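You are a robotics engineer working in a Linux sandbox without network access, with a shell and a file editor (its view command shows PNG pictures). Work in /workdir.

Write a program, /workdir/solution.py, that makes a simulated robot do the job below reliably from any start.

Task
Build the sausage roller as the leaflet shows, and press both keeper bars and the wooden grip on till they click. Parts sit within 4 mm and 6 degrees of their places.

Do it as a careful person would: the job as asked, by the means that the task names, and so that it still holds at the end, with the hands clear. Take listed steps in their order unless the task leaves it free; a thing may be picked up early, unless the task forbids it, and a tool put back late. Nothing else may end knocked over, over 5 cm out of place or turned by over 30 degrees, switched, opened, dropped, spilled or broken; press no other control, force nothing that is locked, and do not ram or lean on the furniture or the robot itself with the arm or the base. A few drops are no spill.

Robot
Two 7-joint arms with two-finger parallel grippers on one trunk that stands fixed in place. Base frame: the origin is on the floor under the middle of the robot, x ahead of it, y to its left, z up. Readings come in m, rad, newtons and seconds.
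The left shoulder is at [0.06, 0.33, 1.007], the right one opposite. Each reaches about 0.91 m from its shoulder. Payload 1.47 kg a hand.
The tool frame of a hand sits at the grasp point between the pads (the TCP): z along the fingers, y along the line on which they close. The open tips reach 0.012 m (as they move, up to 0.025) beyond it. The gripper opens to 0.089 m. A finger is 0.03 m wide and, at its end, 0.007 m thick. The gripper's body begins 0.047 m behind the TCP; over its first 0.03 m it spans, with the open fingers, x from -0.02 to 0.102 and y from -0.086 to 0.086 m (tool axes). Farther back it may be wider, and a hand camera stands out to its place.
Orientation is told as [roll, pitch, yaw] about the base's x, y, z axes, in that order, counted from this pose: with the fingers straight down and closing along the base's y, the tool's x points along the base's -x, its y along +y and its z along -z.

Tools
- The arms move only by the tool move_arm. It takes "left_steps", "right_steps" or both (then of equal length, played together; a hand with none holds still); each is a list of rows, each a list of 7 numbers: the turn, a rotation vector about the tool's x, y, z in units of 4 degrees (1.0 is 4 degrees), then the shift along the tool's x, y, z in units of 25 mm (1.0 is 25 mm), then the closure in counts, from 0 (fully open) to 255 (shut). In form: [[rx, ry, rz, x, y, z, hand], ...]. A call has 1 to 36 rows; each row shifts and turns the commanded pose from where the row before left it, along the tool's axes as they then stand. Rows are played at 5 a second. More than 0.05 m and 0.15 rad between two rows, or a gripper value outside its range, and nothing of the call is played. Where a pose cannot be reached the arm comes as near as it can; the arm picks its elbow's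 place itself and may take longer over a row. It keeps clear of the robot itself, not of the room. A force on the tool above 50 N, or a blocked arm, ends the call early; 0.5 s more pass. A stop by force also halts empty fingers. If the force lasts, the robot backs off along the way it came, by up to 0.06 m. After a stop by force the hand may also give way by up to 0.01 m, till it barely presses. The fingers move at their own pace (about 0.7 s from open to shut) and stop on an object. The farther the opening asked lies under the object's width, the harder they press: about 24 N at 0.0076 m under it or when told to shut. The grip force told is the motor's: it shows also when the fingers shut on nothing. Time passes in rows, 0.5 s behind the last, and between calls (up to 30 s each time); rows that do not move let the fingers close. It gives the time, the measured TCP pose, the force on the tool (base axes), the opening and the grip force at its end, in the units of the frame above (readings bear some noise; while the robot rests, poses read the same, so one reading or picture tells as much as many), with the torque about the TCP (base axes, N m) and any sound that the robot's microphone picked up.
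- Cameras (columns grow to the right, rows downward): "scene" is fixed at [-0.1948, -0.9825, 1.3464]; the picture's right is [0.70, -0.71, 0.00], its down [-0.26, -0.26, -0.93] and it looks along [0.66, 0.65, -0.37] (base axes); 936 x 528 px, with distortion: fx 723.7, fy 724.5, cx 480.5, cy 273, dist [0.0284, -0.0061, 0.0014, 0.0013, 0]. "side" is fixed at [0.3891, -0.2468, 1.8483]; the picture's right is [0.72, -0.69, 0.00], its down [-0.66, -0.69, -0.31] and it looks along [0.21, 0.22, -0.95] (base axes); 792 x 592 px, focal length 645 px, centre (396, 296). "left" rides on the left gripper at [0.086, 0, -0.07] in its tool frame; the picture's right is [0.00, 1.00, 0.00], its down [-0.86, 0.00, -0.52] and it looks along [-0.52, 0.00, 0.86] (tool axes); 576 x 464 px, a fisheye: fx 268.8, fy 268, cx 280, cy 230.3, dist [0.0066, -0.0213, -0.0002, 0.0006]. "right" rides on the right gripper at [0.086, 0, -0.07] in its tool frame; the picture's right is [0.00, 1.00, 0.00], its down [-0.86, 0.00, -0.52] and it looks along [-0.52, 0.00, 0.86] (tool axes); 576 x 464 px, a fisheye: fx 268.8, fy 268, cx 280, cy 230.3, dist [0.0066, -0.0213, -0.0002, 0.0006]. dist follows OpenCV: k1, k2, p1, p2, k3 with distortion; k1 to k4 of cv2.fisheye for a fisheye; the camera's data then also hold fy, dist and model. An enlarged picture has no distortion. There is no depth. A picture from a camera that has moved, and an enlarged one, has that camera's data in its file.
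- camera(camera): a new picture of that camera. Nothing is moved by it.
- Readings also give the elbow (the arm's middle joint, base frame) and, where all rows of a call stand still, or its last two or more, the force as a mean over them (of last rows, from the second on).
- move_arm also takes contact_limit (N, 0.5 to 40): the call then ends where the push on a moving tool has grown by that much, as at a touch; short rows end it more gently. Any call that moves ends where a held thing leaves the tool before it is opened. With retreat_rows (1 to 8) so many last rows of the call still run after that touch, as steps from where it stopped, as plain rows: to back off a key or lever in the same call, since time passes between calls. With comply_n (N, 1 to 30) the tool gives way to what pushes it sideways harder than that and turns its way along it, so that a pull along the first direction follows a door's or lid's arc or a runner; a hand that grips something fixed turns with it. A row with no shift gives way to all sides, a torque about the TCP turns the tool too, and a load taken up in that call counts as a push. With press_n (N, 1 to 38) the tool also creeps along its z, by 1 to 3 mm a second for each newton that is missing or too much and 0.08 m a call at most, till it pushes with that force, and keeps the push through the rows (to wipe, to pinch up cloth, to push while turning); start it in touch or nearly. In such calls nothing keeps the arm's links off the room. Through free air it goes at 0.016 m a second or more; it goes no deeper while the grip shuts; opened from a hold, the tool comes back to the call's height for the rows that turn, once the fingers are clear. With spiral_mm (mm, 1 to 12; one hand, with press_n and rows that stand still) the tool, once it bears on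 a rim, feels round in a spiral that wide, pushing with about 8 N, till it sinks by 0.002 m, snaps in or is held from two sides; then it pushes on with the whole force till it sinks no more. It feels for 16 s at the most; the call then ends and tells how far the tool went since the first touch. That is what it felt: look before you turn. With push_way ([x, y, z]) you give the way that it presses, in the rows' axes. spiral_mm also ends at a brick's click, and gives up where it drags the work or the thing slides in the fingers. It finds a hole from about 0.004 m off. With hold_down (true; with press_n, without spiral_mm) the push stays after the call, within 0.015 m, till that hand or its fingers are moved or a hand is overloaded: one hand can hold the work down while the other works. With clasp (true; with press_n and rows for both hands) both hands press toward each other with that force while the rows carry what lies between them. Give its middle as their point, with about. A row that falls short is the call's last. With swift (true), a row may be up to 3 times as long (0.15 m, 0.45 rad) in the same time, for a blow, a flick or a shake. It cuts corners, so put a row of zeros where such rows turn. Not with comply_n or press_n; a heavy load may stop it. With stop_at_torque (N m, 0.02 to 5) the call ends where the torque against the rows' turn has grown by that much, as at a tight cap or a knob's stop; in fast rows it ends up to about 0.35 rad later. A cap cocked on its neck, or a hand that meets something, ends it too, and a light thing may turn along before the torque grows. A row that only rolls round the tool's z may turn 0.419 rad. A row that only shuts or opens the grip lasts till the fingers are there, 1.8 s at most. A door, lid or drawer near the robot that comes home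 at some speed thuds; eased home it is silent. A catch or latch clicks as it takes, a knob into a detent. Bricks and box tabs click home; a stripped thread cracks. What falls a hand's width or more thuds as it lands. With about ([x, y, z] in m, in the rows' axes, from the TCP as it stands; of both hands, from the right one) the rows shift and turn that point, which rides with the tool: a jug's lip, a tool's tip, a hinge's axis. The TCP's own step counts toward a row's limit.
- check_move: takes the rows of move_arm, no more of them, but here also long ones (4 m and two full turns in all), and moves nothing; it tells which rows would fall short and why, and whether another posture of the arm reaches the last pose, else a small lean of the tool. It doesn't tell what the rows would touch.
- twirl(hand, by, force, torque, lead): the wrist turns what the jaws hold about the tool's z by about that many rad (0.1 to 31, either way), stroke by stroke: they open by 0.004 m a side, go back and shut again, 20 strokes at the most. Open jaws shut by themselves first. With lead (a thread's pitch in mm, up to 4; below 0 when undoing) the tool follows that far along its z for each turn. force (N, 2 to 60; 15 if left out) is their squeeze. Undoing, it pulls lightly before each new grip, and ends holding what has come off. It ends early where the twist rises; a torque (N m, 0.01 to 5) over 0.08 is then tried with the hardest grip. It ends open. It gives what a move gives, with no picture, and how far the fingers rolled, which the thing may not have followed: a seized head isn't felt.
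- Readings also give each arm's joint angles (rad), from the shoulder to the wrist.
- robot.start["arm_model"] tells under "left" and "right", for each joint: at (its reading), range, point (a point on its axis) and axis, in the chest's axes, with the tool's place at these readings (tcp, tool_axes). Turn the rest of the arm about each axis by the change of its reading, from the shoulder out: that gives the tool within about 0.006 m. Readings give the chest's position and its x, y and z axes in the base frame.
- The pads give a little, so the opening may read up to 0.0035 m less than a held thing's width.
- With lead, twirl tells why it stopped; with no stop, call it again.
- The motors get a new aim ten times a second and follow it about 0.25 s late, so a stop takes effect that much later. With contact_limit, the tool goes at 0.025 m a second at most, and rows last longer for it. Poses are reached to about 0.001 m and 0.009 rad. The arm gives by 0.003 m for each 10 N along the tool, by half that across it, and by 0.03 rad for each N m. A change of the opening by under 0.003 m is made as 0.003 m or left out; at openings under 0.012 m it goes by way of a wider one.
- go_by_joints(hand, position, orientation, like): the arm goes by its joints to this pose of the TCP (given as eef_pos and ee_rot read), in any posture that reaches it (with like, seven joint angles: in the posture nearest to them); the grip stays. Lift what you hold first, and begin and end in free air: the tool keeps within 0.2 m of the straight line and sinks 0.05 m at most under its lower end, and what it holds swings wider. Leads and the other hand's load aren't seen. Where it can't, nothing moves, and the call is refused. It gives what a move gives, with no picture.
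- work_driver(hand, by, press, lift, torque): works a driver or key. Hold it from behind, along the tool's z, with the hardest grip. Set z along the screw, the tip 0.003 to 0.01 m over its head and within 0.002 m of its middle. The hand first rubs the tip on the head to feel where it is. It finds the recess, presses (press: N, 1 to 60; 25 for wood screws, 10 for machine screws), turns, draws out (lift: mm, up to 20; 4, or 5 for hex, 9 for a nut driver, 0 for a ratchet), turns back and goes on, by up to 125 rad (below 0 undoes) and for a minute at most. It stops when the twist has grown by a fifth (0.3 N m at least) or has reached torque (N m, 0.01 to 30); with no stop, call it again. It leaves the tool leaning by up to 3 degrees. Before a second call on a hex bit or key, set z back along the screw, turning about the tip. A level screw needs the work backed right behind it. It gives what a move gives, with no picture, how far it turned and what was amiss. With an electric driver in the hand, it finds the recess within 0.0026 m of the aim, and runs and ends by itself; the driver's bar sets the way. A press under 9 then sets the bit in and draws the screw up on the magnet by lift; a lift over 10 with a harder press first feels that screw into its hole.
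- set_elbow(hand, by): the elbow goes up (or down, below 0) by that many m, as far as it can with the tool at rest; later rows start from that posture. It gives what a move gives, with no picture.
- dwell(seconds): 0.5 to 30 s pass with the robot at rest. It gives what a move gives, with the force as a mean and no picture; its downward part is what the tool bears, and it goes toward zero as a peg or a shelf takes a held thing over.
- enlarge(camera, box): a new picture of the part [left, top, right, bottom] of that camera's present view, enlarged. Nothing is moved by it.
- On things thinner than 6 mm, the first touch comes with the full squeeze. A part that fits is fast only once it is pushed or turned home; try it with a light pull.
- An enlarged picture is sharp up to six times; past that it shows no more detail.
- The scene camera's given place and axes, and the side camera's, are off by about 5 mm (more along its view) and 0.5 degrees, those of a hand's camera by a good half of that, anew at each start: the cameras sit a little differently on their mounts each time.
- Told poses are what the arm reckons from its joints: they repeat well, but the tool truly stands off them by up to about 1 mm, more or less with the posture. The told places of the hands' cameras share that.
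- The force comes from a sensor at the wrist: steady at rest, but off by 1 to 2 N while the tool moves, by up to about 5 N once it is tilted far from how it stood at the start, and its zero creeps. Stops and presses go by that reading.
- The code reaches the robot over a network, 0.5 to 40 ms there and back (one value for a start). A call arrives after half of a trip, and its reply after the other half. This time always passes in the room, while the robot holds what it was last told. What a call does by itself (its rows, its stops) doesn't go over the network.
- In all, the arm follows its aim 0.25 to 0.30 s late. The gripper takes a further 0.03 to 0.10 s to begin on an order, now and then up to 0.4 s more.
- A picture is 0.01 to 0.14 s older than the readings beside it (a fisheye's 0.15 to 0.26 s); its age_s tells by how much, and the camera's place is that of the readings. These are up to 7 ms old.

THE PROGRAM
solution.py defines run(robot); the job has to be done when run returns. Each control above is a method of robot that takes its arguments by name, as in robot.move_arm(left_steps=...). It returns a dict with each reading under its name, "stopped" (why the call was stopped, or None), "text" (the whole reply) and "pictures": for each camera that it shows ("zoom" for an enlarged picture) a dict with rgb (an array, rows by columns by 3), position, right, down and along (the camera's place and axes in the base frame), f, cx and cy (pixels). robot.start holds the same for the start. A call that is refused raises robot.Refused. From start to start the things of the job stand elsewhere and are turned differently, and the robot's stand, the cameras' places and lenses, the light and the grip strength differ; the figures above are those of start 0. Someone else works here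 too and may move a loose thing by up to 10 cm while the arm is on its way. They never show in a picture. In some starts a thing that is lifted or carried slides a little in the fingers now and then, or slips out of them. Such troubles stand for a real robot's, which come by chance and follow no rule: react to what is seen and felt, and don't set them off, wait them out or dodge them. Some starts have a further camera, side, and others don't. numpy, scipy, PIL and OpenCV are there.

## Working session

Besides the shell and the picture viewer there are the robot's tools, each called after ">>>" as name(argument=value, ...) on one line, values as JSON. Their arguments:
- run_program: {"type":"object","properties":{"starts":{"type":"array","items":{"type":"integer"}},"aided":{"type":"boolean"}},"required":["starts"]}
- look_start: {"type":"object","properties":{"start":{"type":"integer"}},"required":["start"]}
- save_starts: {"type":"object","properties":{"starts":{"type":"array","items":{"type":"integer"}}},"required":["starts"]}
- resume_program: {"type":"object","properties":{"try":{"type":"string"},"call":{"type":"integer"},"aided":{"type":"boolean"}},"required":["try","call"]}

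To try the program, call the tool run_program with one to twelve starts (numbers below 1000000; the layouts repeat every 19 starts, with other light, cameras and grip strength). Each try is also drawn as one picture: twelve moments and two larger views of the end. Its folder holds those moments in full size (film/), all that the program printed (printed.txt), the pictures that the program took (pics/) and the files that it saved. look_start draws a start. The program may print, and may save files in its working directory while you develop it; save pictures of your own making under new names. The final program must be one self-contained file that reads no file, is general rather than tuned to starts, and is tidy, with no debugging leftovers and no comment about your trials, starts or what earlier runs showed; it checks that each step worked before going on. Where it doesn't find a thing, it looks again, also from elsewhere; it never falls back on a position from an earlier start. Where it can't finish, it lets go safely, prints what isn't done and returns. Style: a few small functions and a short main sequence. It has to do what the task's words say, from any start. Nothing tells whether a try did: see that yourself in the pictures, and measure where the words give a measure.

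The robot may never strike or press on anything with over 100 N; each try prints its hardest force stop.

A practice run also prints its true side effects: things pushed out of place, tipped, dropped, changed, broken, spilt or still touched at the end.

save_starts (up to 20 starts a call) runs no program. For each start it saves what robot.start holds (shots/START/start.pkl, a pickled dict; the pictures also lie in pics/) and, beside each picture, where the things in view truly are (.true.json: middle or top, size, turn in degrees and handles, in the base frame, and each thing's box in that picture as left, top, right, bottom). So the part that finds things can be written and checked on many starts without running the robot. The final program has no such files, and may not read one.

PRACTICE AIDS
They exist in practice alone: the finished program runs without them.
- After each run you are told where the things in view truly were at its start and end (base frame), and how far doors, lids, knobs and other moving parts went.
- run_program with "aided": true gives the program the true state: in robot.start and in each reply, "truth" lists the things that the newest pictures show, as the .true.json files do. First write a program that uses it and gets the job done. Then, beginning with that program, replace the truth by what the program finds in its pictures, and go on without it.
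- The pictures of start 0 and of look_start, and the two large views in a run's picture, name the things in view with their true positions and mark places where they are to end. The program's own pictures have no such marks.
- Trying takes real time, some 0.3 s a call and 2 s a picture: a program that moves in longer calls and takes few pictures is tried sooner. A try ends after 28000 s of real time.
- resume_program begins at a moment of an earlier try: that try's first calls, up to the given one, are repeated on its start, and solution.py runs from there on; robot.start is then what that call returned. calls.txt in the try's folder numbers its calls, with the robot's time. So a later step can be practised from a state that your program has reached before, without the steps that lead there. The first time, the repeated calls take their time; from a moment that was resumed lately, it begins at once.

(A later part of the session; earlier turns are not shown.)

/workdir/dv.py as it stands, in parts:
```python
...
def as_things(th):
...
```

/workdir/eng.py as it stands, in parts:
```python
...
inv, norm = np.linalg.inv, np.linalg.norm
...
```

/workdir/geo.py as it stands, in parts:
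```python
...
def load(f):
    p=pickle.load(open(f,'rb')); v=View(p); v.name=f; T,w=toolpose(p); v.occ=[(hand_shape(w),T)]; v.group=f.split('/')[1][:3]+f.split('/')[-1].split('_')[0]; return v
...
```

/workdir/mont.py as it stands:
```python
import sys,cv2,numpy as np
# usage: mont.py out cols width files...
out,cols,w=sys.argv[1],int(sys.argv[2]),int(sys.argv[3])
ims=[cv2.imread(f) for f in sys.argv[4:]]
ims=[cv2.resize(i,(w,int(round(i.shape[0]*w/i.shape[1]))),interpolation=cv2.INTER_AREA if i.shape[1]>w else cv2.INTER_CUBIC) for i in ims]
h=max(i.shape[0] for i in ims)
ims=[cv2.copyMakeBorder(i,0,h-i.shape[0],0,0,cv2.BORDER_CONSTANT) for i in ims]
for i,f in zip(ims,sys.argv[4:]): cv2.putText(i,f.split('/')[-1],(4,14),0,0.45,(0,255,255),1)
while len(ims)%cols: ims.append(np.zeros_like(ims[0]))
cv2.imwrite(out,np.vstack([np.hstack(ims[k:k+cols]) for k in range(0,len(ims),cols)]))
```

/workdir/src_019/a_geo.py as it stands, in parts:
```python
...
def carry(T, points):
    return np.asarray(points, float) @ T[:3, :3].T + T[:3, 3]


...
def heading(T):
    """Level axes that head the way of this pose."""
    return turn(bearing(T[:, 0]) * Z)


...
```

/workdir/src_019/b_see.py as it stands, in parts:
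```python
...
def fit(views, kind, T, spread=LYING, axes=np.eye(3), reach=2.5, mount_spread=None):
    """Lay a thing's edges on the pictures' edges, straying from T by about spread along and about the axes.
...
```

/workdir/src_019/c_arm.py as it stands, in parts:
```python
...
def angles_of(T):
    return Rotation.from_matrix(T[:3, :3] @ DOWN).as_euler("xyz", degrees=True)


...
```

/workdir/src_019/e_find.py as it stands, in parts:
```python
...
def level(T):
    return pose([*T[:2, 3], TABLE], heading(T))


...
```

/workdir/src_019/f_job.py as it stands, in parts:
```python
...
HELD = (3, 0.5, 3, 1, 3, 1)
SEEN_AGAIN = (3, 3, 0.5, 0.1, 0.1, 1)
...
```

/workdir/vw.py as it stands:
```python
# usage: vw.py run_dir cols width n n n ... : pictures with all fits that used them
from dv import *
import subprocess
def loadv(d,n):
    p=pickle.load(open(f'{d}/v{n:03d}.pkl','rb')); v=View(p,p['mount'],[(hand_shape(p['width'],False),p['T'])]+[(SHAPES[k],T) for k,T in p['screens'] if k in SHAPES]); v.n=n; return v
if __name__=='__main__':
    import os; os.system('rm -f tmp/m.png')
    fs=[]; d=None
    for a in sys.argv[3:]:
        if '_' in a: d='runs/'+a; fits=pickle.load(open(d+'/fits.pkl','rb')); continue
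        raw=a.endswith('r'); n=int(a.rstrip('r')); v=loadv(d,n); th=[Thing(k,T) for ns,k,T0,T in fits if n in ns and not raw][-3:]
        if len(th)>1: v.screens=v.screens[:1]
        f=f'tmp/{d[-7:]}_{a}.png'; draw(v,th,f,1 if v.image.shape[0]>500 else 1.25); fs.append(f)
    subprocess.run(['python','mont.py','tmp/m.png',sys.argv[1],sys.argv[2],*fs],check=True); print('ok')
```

```bash
cd /workdir && sed -n 363,455p runs/019_start10/log.txt | cut -c1-170
```

```text
INSTALL bar #268
PICK bar(691.5,277.5,751.2|0.1,0.1,2.7) #268
  #269 t418 r n2 (698.6,-145.7,889.9|-5.2,0.3,171.9) w29.7 F[ 0.  -0.2 -0.1] q2,42,19,71,-9,65,28    
  #270 t420 r n11 (571.7,-350.1,979.8|-0.2,24.9,-180.0) w88.5 F[0.1 0.  0. ] q-19,-7,17,132,6,30,-7    
  #271 t423 l n10 (591.6,272.5,813.6|-0.2,34.8,-177.2) w23.5 F[ 0.6 -0.3  0.2] q-2,19,1,126,-103,1,104    
    refit [272, 273, 274] bar (690.7,277.2,751.0|0.1,0.1,2.7) moved [-0.79 -0.24 -0.24 -0.    0.03 -0.08] 0.87
    refit [272, 273, 274] bar (690.6,277.2,750.7|-0.0,-0.0,2.7) moved [-0.18 -0.02 -0.27 -0.12 -0.18  0.  ] 0.87
    fit [272, 273, 274] holes (690.7,277.2,751.0|0.1,0.1,2.6) moved [-0.   -0.05 -0.01  0.01  0.   -0.03] 0.58
  #275 t428 l n4 (599.4,273.1,801.6|-0.2,34.8,-177.2) w23.5 F[ 0.4 -0.2  0. ] q-3,22,2,123,-108,2,108    
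  #276 t431 l n14 (616.4,273.8,776.9|-0.2,34.8,-177.7) w23.5 F[ 0.6 -0.1 -0.3] q-6,28,5,118,-114,3,113 conta5   
  #277 t432 l n2 (616.4,273.8,777.0|-0.2,34.8,-177.7) w14.0 F[ 0.  -0.2 -0.3] q-6,28,5,118,-114,3,113    
HAND_OVER #277
  #278 t434 l n4 (616.5,273.4,802.0|-0.2,34.7,-177.7) w14.0 F[ 0.9 -0.4 -1.1] q-2,24,1,121,-101,1,101    
  #279 t438 l n20 (640.0,274.2,875.3|0.2,35.0,89.8) w14.0 F[ 0.3  0.2 -1.4] q-60,64,76,96,-30,61,-73    
    fit [280, 281, 282] bar (640.0,198.9,846.7|-0.3,-0.6,-90.0) moved [ 0.74  0.32 -2.85 -0.07 -0.54  0.04] 0.83
    fit [280, 281, 282] bar (640.0,198.5,845.8|-0.3,-0.9,-90.1) moved [ 0.38  0.02 -0.94  0.05 -0.31 -0.01] 0.83
PICK bar(640.0,198.5,845.8|-0.3,-0.9,-90.1) #282
  #283 t443 r n18 (640.5,138.9,909.1|-0.2,33.8,-90.2) w29.7 F[ 0.1 -0.3  0.2] q11,52,34,66,2,48,-61    
    refit [284, 285, 286] bar (641.5,200.6,845.6|0.0,-0.4,-90.2) moved [-2.03  1.53 -0.2   0.29  0.56 -0.19] 0.89
    refit [284, 285, 286] bar (641.5,201.7,844.8|0.1,-0.6,-90.2) moved [-1.16 -0.02 -0.7   0.13 -0.25  0.01] 0.89
    fit [284, 285, 286] holes (641.6,201.7,844.8|0.1,-0.6,-90.2) moved [-0.    0.03 -0.   -0.    0.    0.06] 0.44
  #287 t446 r n4 (641.1,151.3,896.1|0.0,34.5,-90.1) w29.7 F[0. 0. 0.] q13,54,34,65,2,46,-61    
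  #288 t449 r n14 (641.4,167.6,871.1|0.0,34.5,-90.1) w29.7 F[ 0.3 -0.1  0.3] q15,58,33,61,1,45,-60 conta5   
  #289 t450 r n2 (641.1,167.6,871.0|0.0,34.5,-90.1) w14.0 F[-1.  -0.2  0.3] q15,58,33,61,1,45,-60    
LET_GO 26.0 #289
  #290 t451 l n2 (640.4,274.3,875.3|0.1,35.0,90.0) w25.5 F[0.4 0.  0.3] q-60,64,76,96,-30,61,-73    
  #291 t454 l n8 (640.4,300.0,912.5|0.1,35.0,90.0) w25.5 F[ 0.3 -0.3  0.3] q-62,62,79,92,-28,66,-75    
  #292 t454 l n1 (640.4,300.0,912.4|0.1,35.0,90.0) w25.5 F[ 0.1 -0.4  0.2] q-62,62,79,92,-28,66,-75    
  #293 t458 l n17 (571.4,350.4,980.2|0.4,25.2,-179.7) w88.5 F[ 0.5 -0.4  0.1] q-117,17,116,131,-25,32,16    
  #294 t462 l n0 (571.7,350.2,980.6|-0.1,25.0,-179.7) w88.5 F[ 0.2  0.  -0.4] q-1,-7,0,132,1,30,-3 handleft posit[0.5716408086366971, 0.35, 0.9802132843977344] orien[0.0,
  #295 t463 l n4 (571.8,350.3,979.6|-0.1,25.0,179.8) w88.5 F[ 0.6 -0.1 -0.3] q-1,-7,0,132,1,30,-4    
  #296 t464 r n4 (641.3,168.1,896.1|0.0,34.5,-90.1) w14.0 F[ 0.2 -0.2 -1.2] q15,56,33,60,1,48,-59    
  #297 t468 r n14 (787.8,-107.6,841.7|0.4,35.1,-97.7) w14.0 F[ 0.  -0.4 -1.3] q-4,68,32,44,4,60,-77    
ALIGN bar #297
    fit [298, 299, 300] bar (793.3,-75.1,816.5|0.7,0.3,-98.0) moved [1.48 0.45 0.55 0.28 0.33 0.07] 0.87
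    fit [298, 299, 300] bar (793.3,-75.6,817.1|0.8,0.3,-97.9) moved [ 0.43  0.06  0.6   0.07 -0.08  0.02] 0.88
    fit [298, 299, 300] frame (711.5,-61.8,740.1|-0.0,0.0,172.2) moved [-0.16 -0.12  0.09 -0.    0.02 -0.05] 0.83
    astray 2.7 11.5
  #301 t470 r n4 (787.5,-104.9,830.9|-0.4,35.1,-98.2) w14.0 F[ 0.2 -0.1 -1.2] q-3,70,32,43,4,60,-77    
    fit [302, 303, 304] bar (792.8,-73.4,807.1|0.2,0.0,-97.9) moved [ 0.55  0.13  0.8   0.01 -0.23  0.1 ] 0.89
    fit [302, 303, 304] bar (792.8,-73.5,807.5|0.2,-0.1,-97.9) moved [ 0.13  0.04  0.48 -0.   -0.17  0.02] 0.89
    fit [302, 303, 304] frame (711.6,-62.2,740.3|-0.0,0.0,172.2) moved [-0.17  0.35  0.31 -0.    0.01  0.02] 0.85
    astray 0.3 1.6
  #305 t472 r n7 (787.6,-104.6,823.5|-0.2,35.0,-98.2) w14.0 F[-0.3 -0.3  0.3] q-3,70,32,43,4,59,-78 conta6 stopped in row 6 (right hand): TOUCH  
  #306 t474 r n6 (787.8,-105.3,836.4|-0.2,34.8,-98.2) w14.0 F[-0.1 -0.3 -1.4] q-3,69,32,42,4,61,-77    
ALIGN bar #306
    fit [307, 308, 309] bar (793.1,-73.8,812.5|0.2,-1.3,-98.0) moved [-0.24 -0.16 -0.32 -0.06 -0.84 -0.02] 0.89
    fit [307, 308, 309] bar (793.1,-73.7,812.4|0.2,-1.3,-98.0) moved [-0.14 -0.02 -0.12 -0.03 -0.01 -0.01] 0.89
    fit [307, 308, 309] frame (711.4,-62.0,740.1|-0.0,0.0,172.1) moved [ 0.2  -0.11  0.1  -0.01  0.03 -0.03] 0.84
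    astray 0.9 9.2
  #310 t475 r n3 (786.7,-105.7,829.6|-0.6,35.9,-98.4) w14.0 F[ 0.3 -0.2 -1.2] q-4,70,32,44,4,60,-78    
  #311 t476 r n3 (787.4,-105.2,829.3|-0.4,36.3,-97.8) w14.0 F[ 0.3 -0.1 -1.3] q-4,70,33,43,4,60,-79    
  #312 t477 r n3 (787.4,-105.2,829.3|-0.5,36.3,-97.8) w14.0 F[ 0.4 -0.2 -1.2] q-4,70,33,43,4,60,-79    
  #313 t479 r n3 (787.4,-105.5,829.1|-0.5,36.2,-98.4) w14.0 F[ 0.4  0.2 -1.2] q-4,70,33,44,4,59,-78    
    fit [314, 315, 316] bar (793.1,-73.3,805.6|-0.0,0.1,-98.1) moved [-0.07  0.46 -0.27 -0.01  0.01 -0.06] 0.88
    fit [314, 315, 316] bar (793.2,-73.2,805.9|-0.0,-0.1,-98.0) moved [-0.09  0.04  0.28  0.02 -0.18  0.02] 0.88
    fit [314, 315, 316] frame (711.7,-61.9,740.3|-0.0,0.0,172.2) moved [-0.26 -0.19  0.29 -0.01  0.02  0.03] 0.84
    astray 0.8 -0.2
  #317 t480 r n3 (787.4,-105.4,829.8|-0.5,36.2,-98.4) w14.0 F[ 0.5  0.3 -1.2] q-4,70,33,44,4,59,-78    
  #318 t482 r n3 (787.4,-105.4,829.7|-0.5,36.2,-98.4) w14.0 F[ 0.5  0.3 -1.2] q-4,70,33,44,4,59,-78    
  #319 t483 r n7 (787.4,-105.5,823.2|-0.6,36.2,-98.2) w14.0 F[-0.7 -0.1  0.8] q-4,71,33,43,4,59,-79 conta6 stopped in row 6 (right hand): TOUCH  
  #320 t485 r n6 (787.5,-105.4,835.0|-0.5,36.2,-98.2) w14.0 F[ 0.3 -0.2 -1.4] q-4,70,33,43,4,60,-78    
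ALIGN bar #320
    fit [321, 322, 323] bar (792.7,-73.8,811.8|0.0,-1.3,-97.9) moved [ 0.71 -0.38 -0.08  0.04 -1.25  0.  ] 0.90
    fit [321, 322, 323] bar (792.6,-73.8,811.6|0.0,-1.2,-97.9) moved [ 0.08 -0.03 -0.18 -0.02  0.13 -0.02] 0.91
    fit [321, 322, 323] frame (711.6,-62.1,740.0|0.0,0.0,172.2) moved [ 0.08  0.24 -0.02  0.    0.03 -0.  ] 0.86
    astray 0.6 8.2
  #324 t486 r n3 (786.8,-105.3,828.6|-0.6,37.5,-98.1) w14.0 F[ 0.  -0.2 -0.7] q-5,70,33,44,5,59,-79    
  #325 t488 r n3 (788.2,-105.5,828.9|-0.6,37.4,-98.1) w14.0 F[ 0.3  0.  -1.1] q-4,70,33,43,5,60,-79    
    fit [326, 327, 328] bar (793.4,-73.5,805.9|-0.1,0.4,-97.8) moved [ 0.09  0.15 -0.28 -0.01  0.37 -0.14] 0.90
    fit [326, 327, 328] bar (793.4,-73.6,805.8|-0.1,0.4,-97.8) moved [ 0.06  0.   -0.08  0.01  0.07 -0.  ] 0.90
    fit [326, 327, 328] frame (711.3,-61.9,739.9|-0.0,0.0,172.2) moved [ 0.28 -0.18 -0.11 -0.02  0.03 -0.02] 0.83
    astray 1.0 0.8
  #329 t489 r n3 (787.4,-104.3,829.3|-0.2,37.0,-97.9) w14.0 F[ 0.1  0.3 -1.3] q-4,70,33,44,5,59,-79    
  #330 t491 r n7 (787.8,-104.9,823.1|0.0,36.9,-97.9) w14.0 F[-0.2 -0.1  0.1] q-4,70,33,45,5,58,-79 conta6 stopped in row 6 (right hand): TOUCH  
  #331 t493 r n6 (787.2,-105.0,834.2|-0.5,37.1,-98.2) w14.0 F[-0.1 -0.3 -1.4] q-4,70,33,44,5,60,-79    
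ALIGN bar #331
    fit [332, 333, 334] bar (792.6,-72.9,810.4|-0.0,-0.4,-97.9) moved [-0.3   0.04 -0.56 -0.06 -0.6   0.13] 0.88
    fit [332, 333, 334] bar (792.6,-72.7,810.4|-0.0,-0.6,-97.9) moved [-0.27  0.01 -0.01  0.02 -0.12  0.01] 0.88
    fit [332, 333, 334] frame (711.7,-62.1,740.1|-0.0,0.0,172.2) moved [-0.42  0.14  0.14 -0.02  0.02  0.04] 0.84
    astray 0.7 5.5
  #335 t494 r n3 (786.8,-106.3,830.0|-0.4,37.8,-98.1) w14.0 F[ 0.1  0.1 -1.5] q-5,70,33,45,6,59,-79    
  #336 t496 r n3 (787.8,-105.8,829.4|-0.4,37.8,-98.1) w14.0 F[ 0.3  0.  -1. ] q-5,70,33,44,5,59,-79    
    fit [337, 338, 339] bar (793.1,-73.3,806.4|0.1,-0.3,-97.9) moved [ 0.11 -0.14  0.42  0.02 -0.4  -0.01] 0.89
    fit [337, 338, 339] bar (793.1,-73.3,806.5|0.1,-0.3,-97.9) moved [ 0.02 -0.    0.12 -0.01 -0.05 -0.  ] 0.89
    fit [337, 338, 339] frame (711.6,-62.1,739.9|-0.0,0.0,172.2) moved [ 0.1  -0.   -0.07 -0.    0.01 -0.  ] 0.85
    astray 0.4 1.3
  #340 t498 r n7 (787.5,-105.6,823.1|-0.4,37.9,-98.2) w14.0 F[0.2 0.  0.5] q-5,70,33,45,6,58,-80 conta6 stopped in row 7 (right hand): TOUCH  
  #341 t499 r n6 (787.9,-106.1,834.8|-0.5,37.8,-98.1) w14.0 F[ 0.1 -0.1 -1.4] q-5,70,33,44,5,59,-79    
TROUBLE a bar does not go into its seat
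WITHDRAW #341
  #342 t500 l n1 (571.9,350.3,979.6|-0.1,25.0,179.8) w88.5 F[ 0.6 -0.2 -0.5] q-1,-7,0,132,1,30,-4    
  #343 t501 r n1 (787.9,-106.1,834.8|-0.4,37.8,-98.1) w14.0 F[ 0.1 -0.2 -1.2] q-5,70,33,44,5,59,-79    
```

```bash
cd /workdir && sed -n 497,552p runs/019_start10/log.txt | cut -c1-200
```

```text
INSTALL bar #363
PICK bar(600.7,-424.0,760.5|-0.6,2.6,-0.3) #363
  #364 t545 r n9 (544.1,-422.0,825.8|0.5,32.2,-179.8) w29.1 F[0.1 0.1 0.7] q-3,11,0,136,90,0,-92    
    refit [365, 366, 367] bar (601.7,-424.1,757.6|3.6,1.9,-0.1) moved [ 1.18 -0.14 -2.82  4.14 -0.74  0.14] 0.86
    refit [365, 366, 367] bar (601.1,-424.1,758.4|3.4,1.9,-0.2) moved [-0.61  0.04  0.75 -0.18  0.05 -0.01] 0.87
    fit [365, 366, 367] holes (601.1,-424.1,758.4|3.4,1.9,-0.1) moved [ 0.    0.   -0.   -0.    0.    0.04] 0.59
  #368 t548 r n4 (551.5,-426.1,810.5|-4.1,32.9,177.6) w29.1 F[ 0.1 -0.1  0.3] q-5,14,0,133,97,5,-99    
  #369 t549 r n3 (551.5,-426.0,810.5|-4.1,32.9,177.5) w29.1 F[0.  0.  0.2] q-5,14,0,133,97,5,-99    
  #370 t550 r n3 (552.1,-426.9,810.6|-4.1,32.9,177.5) w29.1 F[0.1 0.1 0.5] q-5,14,0,133,97,5,-99    
  #371 t553 r n13 (568.0,-425.7,785.5|-4.4,33.3,177.3) w29.1 F[-0.2  0.1  0.5] q-4,20,-1,128,107,6,-109 conta5   
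  #372 t554 r n2 (567.9,-425.6,784.7|-4.4,33.3,177.4) w14.0 F[0.2 0.1 1.2] q-4,20,-1,128,107,6,-109    
  #373 t556 r n4 (567.8,-425.3,809.3|-4.4,33.2,177.4) w14.0 F[ 0.3  0.3 -0.9] q-5,16,0,131,95,5,-97    
  #374 t561 r n21 (788.3,-105.1,840.6|0.1,35.0,-97.5) w14.0 F[ 0.5 -0.1 -0.6] q5,67,8,41,28,64,-85    
ALIGN bar #374
    fit [375, 376, 377] bar (793.7,-71.9,814.2|-0.4,-0.4,82.0) moved [-0.35 -0.83 -1.06  0.01 -0.68 -0.35] 0.89
    fit [375, 376, 377] bar (793.8,-72.0,814.5|-0.5,-0.3,82.0) moved [-0.08 -0.06  0.27 -0.06  0.1   0.03] 0.89
    fit [375, 376, 377] frame (711.6,-62.0,740.2|0.0,0.0,172.2) moved [-1.6   1.9   0.16  0.    0.02 -0.38] 0.86
    astray 1.7 8.9
  #378 t562 r n3 (788.4,-106.5,832.1|-0.4,34.6,-97.8) w14.0 F[ 0.4  0.  -0.8] q5,68,8,39,28,64,-85    
  #379 t564 r n3 (788.4,-106.5,832.3|-0.4,34.6,-97.8) w14.0 F[ 0.5 -0.1 -0.7] q5,68,8,39,28,64,-85    
  #380 t565 r n3 (787.5,-105.7,832.9|-0.4,34.6,-97.8) w14.0 F[ 0.2 -0.1 -0.7] q5,68,8,40,28,64,-85    
    fit [381, 382, 383] bar (792.8,-72.2,806.3|-0.1,0.3,82.0) moved [ 0.61  0.04 -0.21 -0.06  0.22 -0.  ] 0.89
    fit [381, 382, 383] bar (792.8,-71.9,806.2|-0.2,0.4,82.0) moved [ 0.21  0.01 -0.07 -0.04  0.07  0.  ] 0.88
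    fit [381, 382, 383] frame (711.6,-62.0,740.0|-0.0,0.0,172.1) moved [ 0.    0.07  0.04 -0.    0.03 -0.04] 0.86
    astray 1.4 1.0
  #384 t566 r n3 (787.8,-107.1,832.2|-0.8,34.9,-97.6) w14.0 F[ 0.3  0.  -0.8] q4,69,8,38,28,66,-85    
  #385 t567 r n3 (787.6,-106.8,833.0|-0.8,34.9,-97.5) w14.0 F[ 0.2 -0.1 -0.9] q4,69,8,38,28,66,-85    
  #386 t568 r n3 (787.5,-106.8,832.6|-0.3,35.1,-97.8) w14.0 F[ 0.6 -0.1 -0.9] q4,67,8,41,28,64,-85    
  #387 t570 r n7 (787.7,-106.8,823.7|-0.3,35.2,-97.8) w14.0 F[0.3 0.2 0.5] q4,68,9,41,28,63,-86 conta6 stopped in row 7 (right hand): TOUCH  
IS_SEATED bar #387
    fit [388, 389, 390] bar (793.1,-71.9,794.9|-0.3,-0.8,82.1) moved [ 1.35 -0.04  3.83 -0.29 -0.77 -0.08] 0.84
    fit [388, 389, 390] frame (711.7,-61.9,740.1|-0.0,0.0,172.2) moved [-0.02 -0.17  0.11 -0.03  0.01  0.08] 0.83
    astray 1.2 5.4
LET_GO 22 #390
  #391 t572 r n2 (787.7,-106.8,823.7|-0.3,35.2,-97.8) w21.6 F[ 0.3 -0.1  0.1] q4,68,9,41,28,63,-86    
  #392 t574 r n8 (784.6,-132.4,860.4|-0.3,35.2,-97.8) w21.3 F[0.2 0.1 0.2] q2,63,9,45,28,65,-86    
IS_SEATED bar #392
    fit [393, 394, 395] bar (793.4,-71.6,795.0|-0.5,-0.3,82.2) moved [ 1.39 -0.26  3.92 -0.46 -0.22 -0.03] 0.81
    fit [393, 394, 395] frame (711.6,-62.0,740.2|0.0,-0.0,172.2) moved [ 0.05  0.16  0.18  0.02 -0.   -0.04] 0.80
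    astray 1.6 4.5
PRESS_HOME #395
  #396 t576 r n2 (784.6,-132.4,860.4|-0.3,35.2,-97.8) w0.0 F[0.2 0.1 0.1] q2,63,9,45,28,65,-86    
  #397 t578 r n8 (792.4,-76.5,848.5|-0.2,35.3,-97.8) w0.0 F[ 0.3 -0.1  0.5] q8,76,9,23,25,70,-79    
  #398 t580 r n10 (791.4,-76.7,836.6|0.0,35.4,-97.6) w0.0 F[0.2 0.1 1.4] q6,73,11,31,24,66,-81 conta3 stopped in row 8 (right hand): TOUCH  
  #399 t582 r n8 (795.4,-77.6,836.8|1.3,36.0,-97.0) w0.0 F[-2.4 -1.3 23.5] q6,73,12,30,24,65,-81 press24 push_[-0.5794062426392173, 0.0, 0.8150388984525245]   
  #400 t585 r n8 (799.3,-77.2,833.1|2.5,36.5,-96.5) w0.0 F[ 4.6  0.4 29.8] q6,74,12,31,24,63,-82 press30 push_[-0.5875275257138919, -0.01861005527491516, 0.8089901559173488]   
  #401 t587 r n8 (802.0,-78.1,832.7|2.9,36.8,-96.4) w0.0 F[1.7 0.1 1. ] q6,74,13,30,24,63,-82 press37 push_[-0.594786470320698, -0.035359472311505324, 0.8031056981750893] stopped in row 8 (right hand)
  #402 t590 r n10 (801.2,-77.7,876.9|2.9,36.7,-96.3) w0.0 F[ 0.5 -0.1  0.3] q7,74,12,24,23,69,-79   {'stops so far': 1} stops so far: 1
PRESS_HOME #402
  #403 t591 r n2 (801.2,-77.7,876.8|2.8,36.7,-96.4) w0.0 F[ 0.4 -0.1  0.2] q7,74,12,24,23,69,-79   {'stops so far': 1} stops so far: 1
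  #404 t593 r n9 (792.9,-26.3,852.0|2.9,36.8,-96.3) w0.0 F[0.1 0.3 0.2] q11,77,15,23,19,65,-76   {'stops so far': 1} stops so far: 1
  #405 t594 r n2 (792.8,-26.5,851.6|2.9,36.7,-96.3) w0.0 F[ 0.4 -0.2  0.4] q10,77,15,23,19,65,-76   {'stops so far': 1} stops so far: 1
  #406 t595 r n5 (791.9,-23.0,848.7|2.8,36.7,-96.3) w0.0 F[ 0.4 -0.2  0.2] q11,79,16,20,19,65,-75   {'stops so far': 1} stops so far: 1
TROUBLE the right arm did not arrive (None)
WITHDRAW #406
  #407 t596 l n1 (572.4,349.6,980.2|0.0,24.9,179.6) w88.5 F[ 0.8 -0.2 -0.3] q-1,-7,0,132,2,30,-4   {'stops so far': 1} stops so far: 1
```

```bash
cd /workdir && python vw.py 3 520 019_start10 303 304 389 390 394 395; ls runs/019_start10/film | head -30
```

```text
ok
00_0s.png
01_36s.png
02_66s.png
03_121s.png
04_152s.png
05_194s.png
06_244s.png
07_301s.png
08_378s.png
09_521s.png
10_645s.png
11_761s.png
```

View /workdir/tmp/m.png

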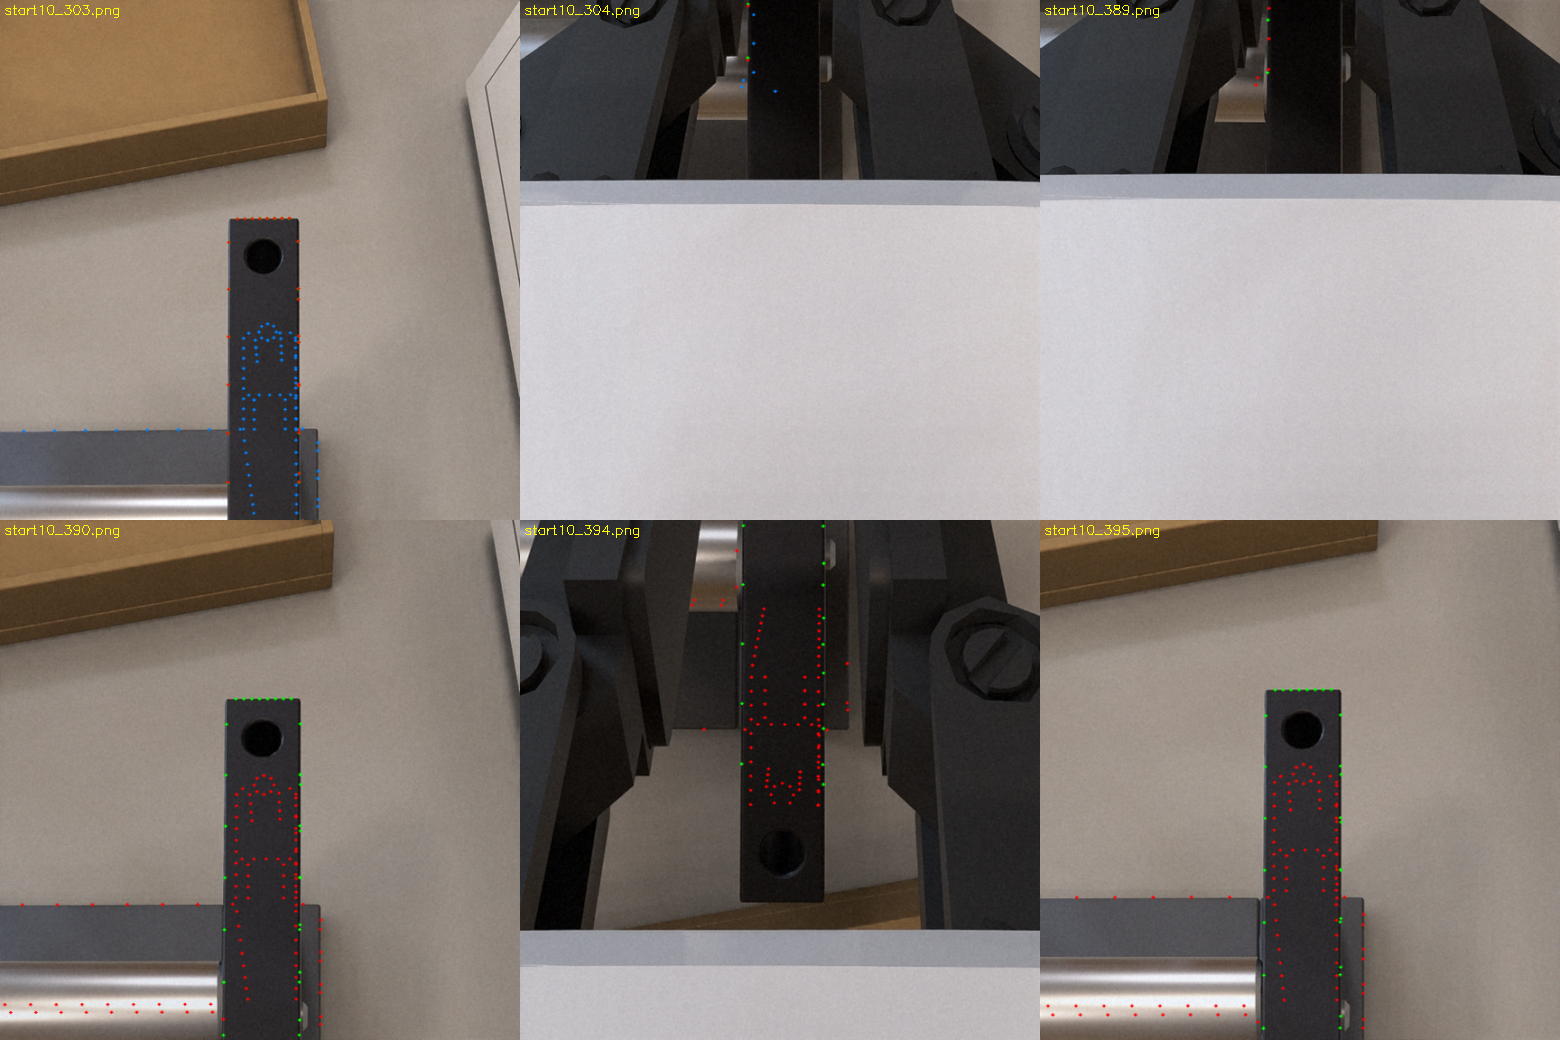

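```bash
cd /workdir && for s in 1 15; do awk '/INSTALL bar/{p=1} /INSTALL grip/{p=0} p' runs/019_start$s/log.txt | grep -A30 "ALIGN" | grep -v "frame (" | cut -c1-150 | sed 's/ q[-0-9,]*//' | head -48; done
```

```text
ALIGN bar #312
    fit [313, 314, 315] bar (706.5,19.0,815.5|-0.4,-0.3,-86.8) moved [-1.98  0.28 -1.53 -0.13  0.14  0.01] 0.82
    fit [313, 314, 315] bar (706.4,19.7,815.7|-0.4,-0.9,-86.8) moved [-0.75 -0.03  0.16  0.01 -0.56 -0.02] 0.84
    astray 2.9 11.1
  #316 t518 l n3 (706.7,20.4,832.4|-0.2,14.8,93.1) w14.0 F[ 0.4  0.7 -1.1]    
  #317 t519 l n3 (708.0,19.9,832.0|-0.7,14.5,93.0) w14.0 F[ 0.4  0.6 -0.8]    
  #318 t520 l n3 (707.1,19.9,832.7|-0.7,14.5,93.0) w14.0 F[ 0.7  0.6 -1. ]    
    fit [319, 320, 321] bar (707.3,17.2,806.7|0.3,-0.3,-86.8) moved [-0.24 -0.16 -0.62  0.07 -0.43  0.06] 0.81
    fit [319, 320, 321] bar (707.3,17.2,806.5|0.3,-0.5,-86.8) moved [-0.05 -0.01 -0.22 -0.   -0.15  0.  ] 0.81
    astray 0.4 1.0
  #322 t522 l n7 (707.2,20.1,818.0|-0.6,14.5,93.0) w14.0 F[ 0.8  1.  -1.1] conta6   
IS_SEATED bar #322
    fit [323, 324, 325] bar (707.3,16.7,791.5|0.1,-0.1,-86.8) moved [ 0.52  0.19 -0.11  0.01 -0.09  0.07] 0.85
    astray 0.5 0.1
LET_GO 22 #325
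  #326 t524 l n2 (707.3,19.7,817.7|-0.5,14.6,93.0) w21.6 F[0.7 0.9 0.2]    
  #327 t526 l n8 (706.7,31.5,861.4|-0.5,14.6,93.0) w21.6 F[ 0.3  0.7 -0.1]    
IS_SEATED bar #327
    fit [328, 329, 330] bar (707.5,16.9,791.4|0.0,-0.2,-86.8) moved [ 0.33  0.08 -0.17 -0.   -0.22  0.08] 0.84
    astray 0.3 0.2
PRESS_HOME #330
  #331 t527 l n2 (706.7,31.5,861.4|-0.5,14.6,93.0) w0.0 F[ 0.3  0.6 -0.1]    
  #332 t529 l n5 (707.3,10.2,848.6|-0.5,14.6,93.0) w0.0 F[0.2 0.6 0. ]    
  #333 t532 l n10 (707.7,9.8,827.6|-0.5,14.6,93.0) w0.0 F[0.1 0.7 0.5] conta3 stopped in row 10 (left hand): TOUCH  
  #334 t534 l n8 (708.2,9.5,826.5|-0.7,14.5,93.1) w0.0 F[-12.9   7.2  24.5] press24 push_[-0.25224540863437805, 0.0087088520905
  #335 t536 l n10 (708.3,9.9,852.4|-0.5,14.7,93.0) w0.0 F[0.2 0.6 0.2]    
  #336 t537 l n2 (708.3,10.0,852.4|-0.5,14.7,93.0) w0.0 F[0.2 0.5 0.2]    
--
ALIGN bar #346
    fit [347, 348, 349] bar (542.8,7.1,814.2|0.1,-0.2,-86.6) moved [ 0.91 -0.41 -0.78  0.19 -0.31  0.17] 0.83
    fit [347, 348, 349] bar (542.8,7.0,814.0|0.1,-0.2,-86.6) moved [ 0.12 -0.03 -0.22  0.02 -0.01  0.02] 0.83
    astray 2.4 8.5
  #350 t557 l n3 (544.7,15.8,832.0|0.2,14.7,93.0) w14.0 F[ 0.3  0.7 -1.1]    
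    fit [351, 352, 353] bar (545.1,8.6,805.8|-0.2,-0.1,-86.9) moved [-0.08  0.35 -0.54 -0.13 -0.23  0.01] 0.78
    fit [351, 352, 353] bar (545.1,8.7,805.5|-0.2,-0.3,-86.9) moved [-0.04  0.04 -0.33  0.   -0.2  -0.02] 0.78
    astray 1.7 -0.3
  #354 t559 l n3 (543.4,15.5,832.6|-0.2,14.5,92.9) w14.0 F[ 0.4  0.9 -1.3]    
    fit [355, 356, 357] bar (543.9,7.9,805.6|0.3,0.2,-86.9) moved [ 0.6  -0.13 -0.5   0.09  0.3   0.  ] 0.83
    fit [355, 356, 357] bar (544.0,7.9,805.5|0.3,0.1,-86.9) moved [-0.03  0.01 -0.07  0.03 -0.06  0.  ] 0.83
    astray 1.9 0.1
  #358 t561 l n3 (544.8,15.1,833.0|-0.2,14.5,92.9) w14.0 F[ 0.4  0.6 -1.4]    
    fit [359, 360, 361] bar (545.2,8.1,805.7|0.4,-0.3,-86.9) moved [-0.59 -0.14 -0.15  0.06 -0.45 -0.02] 0.81
    fit [359, 360, 361] bar (545.2,8.2,805.6|0.4,-0.5,-86.9) moved [-0.1  -0.01 -0.09  0.   -0.13  0.01] 0.80
    astray 1.8 -0.2
  #362 t562 l n3 (543.4,15.5,833.6|0.3,13.9,93.6) w14.0 F[ 0.4  0.7 -1.4]    
  #363 t563 l n3 (543.4,15.5,834.1|0.3,13.9,93.1) w14.0 F[ 0.5  0.7 -1.4]    
  #364 t565 l n7 (543.8,15.5,820.5|0.3,13.9,93.1) w14.0 F[ 0.6  0.7 -0.7] conta6   
IS_SEATED bar #364
ALIGN bar #289
    fit [290, 291, 292] bar (657.7,-82.1,816.2|-0.2,-0.1,0.7) moved [ 0.66 -0.27 -0.61  0.08 -0.1   0.07] 0.85
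    fit [290, 291, 292] bar (657.9,-82.2,816.0|-0.3,-0.0,0.7) moved [ 0.25 -0.02 -0.24 -0.03  0.08 -0.  ] 0.86
    astray 0.9 9.9
  #293 t460 l n3 (650.0,-81.6,831.9|-0.1,14.8,-179.5) w13.9 F[ 0.3 -0.6 -1.4]    
    fit [294, 295, 296] bar (656.4,-81.8,807.1|0.0,0.5,0.5) moved [-0.24  0.11  0.37 -0.11  0.22 -0.05] 0.83
    fit [294, 295, 296] bar (656.3,-81.8,807.2|-0.0,0.5,0.5) moved [-0.03  0.    0.11 -0.05  0.03 -0.  ] 0.83
    astray 0.4 2.2
  #297 t463 l n7 (650.0,-81.5,817.3|0.0,14.8,-179.5) w13.9 F[ 0.6 -0.8 -0.9] conta6   
IS_SEATED bar #297
    fit [298, 299, 300] bar (656.8,-81.8,791.7|-0.1,0.1,0.5) moved [ 0.24 -0.12  0.55 -0.02  0.08 -0.06] 0.87
    astray 0.5 0.6
LET_GO 22 #300
  #301 t464 l n2 (650.0,-81.5,817.4|0.0,14.9,-179.5) w21.7 F[ 0.4 -0.4  0.5]    
  #302 t467 l n8 (638.5,-81.3,860.2|-0.1,14.8,-179.5) w21.7 F[ 0.6 -0.6  0. ]    
IS_SEATED bar #302
    fit [303, 304, 305] bar (656.5,-81.7,793.1|0.0,0.3,0.5) moved [-0.04  0.42  1.86  0.02  0.27 -0.06] 0.87
    astray 0.5 2.1
PRESS_HOME #305
  #306 t468 l n2 (638.5,-81.3,860.4|-0.1,14.8,-179.5) w0.0 F[ 0.6 -0.5  0. ]    
  #307 t470 l n5 (664.3,-81.9,848.2|0.0,14.9,-179.5) w0.0 F[ 0.3 -0.3  0.2]    
  #308 t472 l n10 (664.8,-82.0,828.2|-0.1,14.8,-179.5) w0.0 F[ 0.1 -0.3  0.8] conta3 stopped in row 10 (left hand): TOUCH  
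  #309 t474 l n8 (665.2,-82.6,826.5|0.2,15.0,-179.5) w0.0 F[-10.    6.8  24.1] press24 push_[-0.25514725906347335, 0.00193380312
  #310 t477 l n10 (664.9,-82.4,851.4|0.2,15.0,-179.5) w0.0 F[ 0.3 -0.8 -0.1]    
  #311 t478 l n2 (664.9,-82.3,851.3|0.2,15.0,-179.5) w0.0 F[ 0.2 -0.5  0.1]    
  #312 t480 l n6 (664.2,-82.5,872.2|-0.2,14.7,-179.6) w0.0 F[ 0.4 -0.5 -0.1]    
INSTALL bar #312
--
ALIGN bar #321
    fit [322, 323, 324] bar (656.1,81.9,813.3|0.2,0.5,0.3) moved [ 0.35 -0.18 -1.69  0.08  0.32  0.02] 0.86
    fit [322, 323, 324] bar (656.2,81.9,813.3|0.2,0.6,0.3) moved [ 0.15  0.01 -0.06 -0.02  0.09 -0.01] 0.86
    astray 1.1 8.1
  #325 t497 l n3 (648.6,82.5,833.1|0.0,15.5,-179.2) w13.9 F[ 0.2 -0.7 -1.2]    
  #326 t498 l n3 (648.5,82.3,833.3|0.1,15.5,-179.2) w13.9 F[ 0.3 -0.6 -1.3]    
    fit [327, 328, 329] bar (655.7,82.0,806.4|-0.1,-0.1,0.7) moved [ 0.07 -0.03 -0.34 -0.01 -0.07  0.09] 0.84
    fit [327, 328, 329] bar (655.7,82.0,806.4|-0.1,-0.1,0.7) moved [ 0.02  0.   -0.05 -0.02 -0.01 -0.  ] 0.83
    astray 0.8 0.3
  #330 t499 l n3 (648.5,82.3,833.2|0.1,15.5,-179.2) w13.9 F[ 0.5 -0.8 -1.6]    
  #331 t500 l n3 (648.2,82.0,833.1|0.2,15.2,-179.5) w13.9 F[ 0.1 -0.4 -1.1]    
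  #332 t502 l n7 (648.1,82.1,820.2|0.2,15.2,-179.5) w13.9 F[ 0.1 -0.6  0. ] conta6 stopped in row 7 (left hand): TOUCH  
IS_SEATED bar #332
    fit [333, 334, 335] bar (655.7,82.2,792.2|-0.0,-0.1,0.4) moved [ 0.48  0.41  0.9  -0.05 -0.09 -0.15] 0.83
    astray 0.7 1.1
LET_GO 22 #335
  #336 t504 l n2 (648.1,82.1,820.2|0.2,15.3,-179.5) w21.1 F[ 0.5 -0.5  0. ]    
  #337 t506 l n8 (636.4,82.0,863.5|0.2,15.2,-179.5) w21.1 F[ 0.3 -0.4 -0.3]    
IS_SEATED bar #337
    fit [338, 339, 340] bar (655.5,81.9,792.8|-0.0,0.3,0.5) moved [ 0.41 -0.33  1.46 -0.01  0.32 -0.07] 0.80
```

```bash
cd /workdir && cat > tt.py <<'E'
# tt.py RUN_startK word n n n: truth of things at these views
import sys,pickle
for n in sys.argv[3:]:
    t=pickle.load(open(f'runs/{sys.argv[1]}/v{int(n):03d}.pkl','rb'))['truth'] or []
    print(n,*['%s(%s|y%s t%s)'%(x['name'].split()[1],','.join('%.1f'%(1000*c) for c in x['centre']),x['yaw'],x['tilt']) for x in t if any(w in x['name'] for w in sys.argv[2].split(','))])
E
python tt.py 019_start10 keeper,frame,side 302 307 314 326 337 381 388 393 410
```

```text
302 roller(685.0,-57.0,767.0|y172.0 t0) side(791.0,-71.0,765.0|y-98.0 t0) side(629.0,-49.0,765.0|y-98.0 t0) keeper(791.0,-74.0,809.0|y172.0 t1) keeper(694.0,232.0,751.0|y-87.0 t0)
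307 roller(685.0,-57.0,767.0|y172.0 t0) side(791.0,-71.0,765.0|y-98.0 t0) side(629.0,-49.0,765.0|y-98.0 t0) keeper(791.0,-74.0,814.0|y172.0 t0) keeper(694.0,232.0,751.0|y-87.0 t0)
314 roller(685.0,-57.0,767.0|y172.0 t0) side(791.0,-71.0,765.0|y-98.0 t0) side(629.0,-49.0,765.0|y-98.0 t0) keeper(791.0,-74.0,807.0|y172.0 t1) keeper(694.0,232.0,751.0|y-87.0 t0)
326 roller(685.0,-57.0,767.0|y172.0 t0) side(791.0,-71.0,765.0|y-98.0 t0) side(629.0,-49.0,765.0|y-98.0 t0) keeper(792.0,-74.0,807.0|y172.0 t1) keeper(694.0,232.0,751.0|y-87.0 t0)
337 roller(685.0,-57.0,767.0|y172.0 t0) side(791.0,-71.0,765.0|y-98.0 t0) side(629.0,-49.0,765.0|y-98.0 t0) keeper(791.0,-74.0,808.0|y172.0 t1) keeper(694.0,232.0,751.0|y-87.0 t0)
381 roller(685.0,-57.0,767.0|y172.0 t0) side(791.0,-71.0,765.0|y-98.0 t0) side(629.0,-49.0,765.0|y-98.0 t0) keeper(791.0,-73.0,810.0|y172.0 t1) keeper(694.0,232.0,751.0|y-87.0 t0)
388 roller(685.0,-57.0,767.0|y172.0 t0) side(791.0,-71.0,765.0|y-98.0 t0) side(629.0,-49.0,765.0|y-98.0 t0) keeper(791.0,-74.0,801.0|y172.0 t0) keeper(694.0,232.0,751.0|y-87.0 t0)
393 roller(685.0,-57.0,767.0|y172.0 t0) side(791.0,-71.0,765.0|y-98.0 t0) side(629.0,-49.0,765.0|y-98.0 t0) keeper(791.0,-74.0,801.0|y172.0 t0) keeper(694.0,232.0,751.0|y-87.0 t0)Traceback (most recent call last):
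  File "/workdir/tt.py", line 4, in <module>
    t=pickle.load(open(f'runs/{sys.argv[1]}/v{int(n):03d}.pkl','rb'))['truth'] or []
                  ~~~~^^^^^^^^^^^^^^^^^^^^^^^^^^^^^^^^^^^^^^^^^^^^^^
FileNotFoundError: [Errno 2] No such file or directory: 'runs/019_start10/v410.pkl'
```

```bash
cd /workdir && cat dv.py; cat p.py | head -5; ls runs | tr '\n' ' '; python - <<'E'
import pickle
print(pickle.load(open('/workdir/runs/019_start10/v302.pkl','rb'))['truth'][:3])
E
```

```text
import pickle,glob,json,time,sys
exec(''.join(open(f).read() for f in sorted(glob.glob('/workdir/src/*.py'))))
np.set_printoptions(suppress=True,linewidth=170,precision=2)
def mkview(p,mount=np.eye(4)): return View(p,mount,[(hand_shape(p['width'],False),p['T'])])
def show(t): return '%s(%.1f,%.1f,%.1f|%.1f) %.2f'%(t.kind,*t.T[:3,3],bearing(t.T[:3,0]),t.score)
def draw(v,things,out=None,s=1):
    im=cv2.resize(v.data['rgb'][:,:,::-1],None,fx=s,fy=s,interpolation=cv2.INTER_CUBIC)
    for n,t in enumerate(things):
        for u in v.pixels(v.edges(t.shape,t.T)[0]): cv2.circle(im,(int((u[0]+.5)*s*16-8),int((u[1]+.5)*s*16-8)),18,[(0,255,0),(0,0,255),(255,128,0)][n%3],-1,cv2.LINE_AA,4)
    if out: cv2.imwrite(out,im)
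    return im
def truth(s):
    th={}
    for f in glob.glob(f'/workdir/shots/{s%19}/pics/*.true.json'):
        for t in json.load(open(f))['things']: th[(t['name'],tuple(t['centre']))]=t
    return list(th.values())
def as_things(th):
    out=[]
    for t in th:
        n,c,y=t['name'],np.array(t['centre'])*1000,t['yaw']
        if 'frame' in n: out.append(Thing('frame',pose([*c[:2],740],turn(y*Z))@pose(-25.5*X)))
        elif 'tray' in n: out.append(Thing('rail tray' if 'rail' in n else 'roller tray',pose([*c[:2],740],turn((y+90)*Z))))
        elif 'rail' in n: out.append(Thing('rail',pose(c,turn(y*Z))))
        elif 'keeper' in n: out.append(Thing('bar',pose(c,turn((y+90)*Z))))
        elif 'steel' in n: out.append(Thing('roller',pose(c,turn(y*Z))))
        elif 'grip' in n: out.append(Thing('grip',pose(c,turn((y-90)*Z)@turn((t['tilt']-90)*Y))))
    return out
class Fake:
    def __init__(s,n): s.start=pickle.load(open(f'/workdir/shots/{n}/start.pkl','rb'))
from ed import *
f='src/a_geo.py'
rep(f,'''            s.ring([118 * k, 0, z], Z, 3.4, 12)
''','')
rep(f,'''def roller_shape():''','''def holes_shape():
002_start5 003_start5 004_start5 005_start5 006_start5 007_start5 008_start0 008_start1 008_start10 008_start15 008_start16 008_start9 009_start10 009_start16 009_start3 009_start5 010_start16 010_start3 010_start5 011_start16 011_start2 011_start3 011_start7 012_start14 012_start3 012_start4 012_start9 013_start0 013_start1 013_start10 013_start15 013_start3 013_start8 014_start8 015_start8 016_start8 017_start0 017_start1 017_start10 017_start15 017_start17 017_start2 017_start3 017_start4 017_start6 017_start7 017_start8 017_start9 018_start10 018_start3 019_start1 019_start10 019_start15 [{'name': 'sausage roller frame', 'centre': [0.685, -0.057, 0.767], 'size':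 [0.241, 0.256, 0.054], 'yaw': 172.0, 'tilt': 0, 'foot_top_z': [0.74, 0.794]}, {'name': 'notched side rail', 'centre': [0.791, -0.071, 0.765], 'size': [0.219, 0.004, 0.04], 'yaw': -98.0, 'tilt': 0, 'foot_top_z': [0.745, 0.785]}, {'name': 'notched side rail', 'centre': [0.629, -0.049, 0.765], 'size': [0.219, 0.004, 0.04], 'yaw': -98.0, 'tilt': 0, 'foot_top_z': [0.745, 0.785]}]
```

```bash
cd /workdir && cat > t18.py <<'E'
# bias of held-part vs frame estimates against truth, in tool-level axes (x toward camera side, y across, z up)
from vw import *
import os
K={'rail':'side rail','roller':'steel','bar':'keeper','grip':'wooden'}
res={}
for d in sorted(glob.glob('runs/01[39]_*')+glob.glob('runs/018*')):
    fits=pickle.load(open(d+'/fits.pkl','rb'))
    for a,b,c in zip(fits,fits[1:],fits[2:]):
        if not(a[0]==b[0]==c[0] and a[1]==b[1] in K and c[1]=='frame'): continue
        kind=a[1]
        if len(sys.argv)>1 and kind not in sys.argv[1:]: continue
        vs=[loadv(d,n) for n in a[0]]; tr=vs[0].data['truth']
        if not tr: continue
        H=vs[0].data['T']; A=H[:3,:3]
        part=fit(vs,kind,fit(vs,kind,a[2],HELD,A).T,HELD,A)
        tp=[np.array(t['centre'])*1000 for t in tr if K[kind] in t['name']]; tf=[t for t in as_things(tr) if t.kind=='frame']
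        if not tp or not tf or part.score<0.6: continue
        p=min(tp,key=lambda p:norm(p-part.T[:3,3]))
        others=[t for t in as_things(tr) if t.kind in ('rail','roller','bar') and norm(t.T[:3,3]-p)>3]
        for v in vs: v.screens+=[(t.shape,t.T) for t in [part,*others]]
        fr=fit(vs,'frame',level(c[2]),SEEN_AGAIN)
        # the frame's centre is what truth rounds
        ef=carry(fr.T,25.5*X)-carry(tf[0].T,25.5*X); ep=part.T[:3,3]-p+Z*(kind!='x')*1
        L=heading(H); e=(ep-ef)@L
        res.setdefault(kind,[]).append([*e,*(ep@L),part.score,fr.score,angles_of(H)[1]])
        if kind=='bar' and 'start10' in d: print(d[5:],a[0][0],e,'%.2f'%part.score)
for k,r in res.items():
    r=np.array(r); print(k,len(r),'mean',r.mean(0),'\n    sd',r.std(0))
E
export OMP_NUM_THREADS=1; time python t18.py
```

```text
019_start10 298 [ 2.82 -0.68 -0.91] 0.88
019_start10 302 [ 2.17 -0.15 -0.7 ] 0.89
019_start10 307 [ 1.92 -0.64 -0.63] 0.89
019_start10 314 [ 2.25 -0.39 -0.29] 0.88
019_start10 321 [ 1.81 -0.08 -0.35] 0.91
019_start10 326 [ 1.83 -0.09 -0.08] 0.90
019_start10 332 [ 1.91  0.08 -0.72] 0.88
019_start10 337 [ 2.4  -0.44 -0.44] 0.89
019_start10 375 [ 1.49 -0.21 -2.68] 0.89
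019_start10 381 [ 2.63 -0.1  -2.74] 0.88
019_start10 453 [1.08 0.25 1.21] 0.77
019_start10 457 [ 2.74  0.22 -1.53] 0.73
019_start10 464 [ 2.48 -0.08  0.09] 0.82
019_start10 468 [ 1.86 -0.1  -0.57] 0.74
rail 34 mean [-0.01  0.03  0.6  -0.4  -0.63  1.12  0.82  0.83 22.15] 
    sd [0.54 0.5  0.4  1.01 0.75 0.53 0.03 0.02 7.76]
roller 86 mean [-0.55 -0.08 -0.64 -0.4  -0.98  0.2   0.76  0.81  1.59] 
    sd [0.58 0.76 1.87 0.86 0.57 2.04 0.04 0.05 3.81]
bar 34 mean [ 0.81 -0.4  -0.98  0.25 -0.84 -0.76  0.84  0.78 23.47] 
    sd [ 1.16  0.59  1.02  0.69  0.86  0.97  0.04  0.06 10.35]
grip 9 mean [-0.29 -0.29  0.12 -0.4   0.01  0.78  0.78  0.73  6.67] 
    sd [0.85 0.74 0.86 0.27 1.38 1.12 0.02 0.04 9.48]
real	1m3.153s
user	1m2.525s
sys	0m0.438s
```

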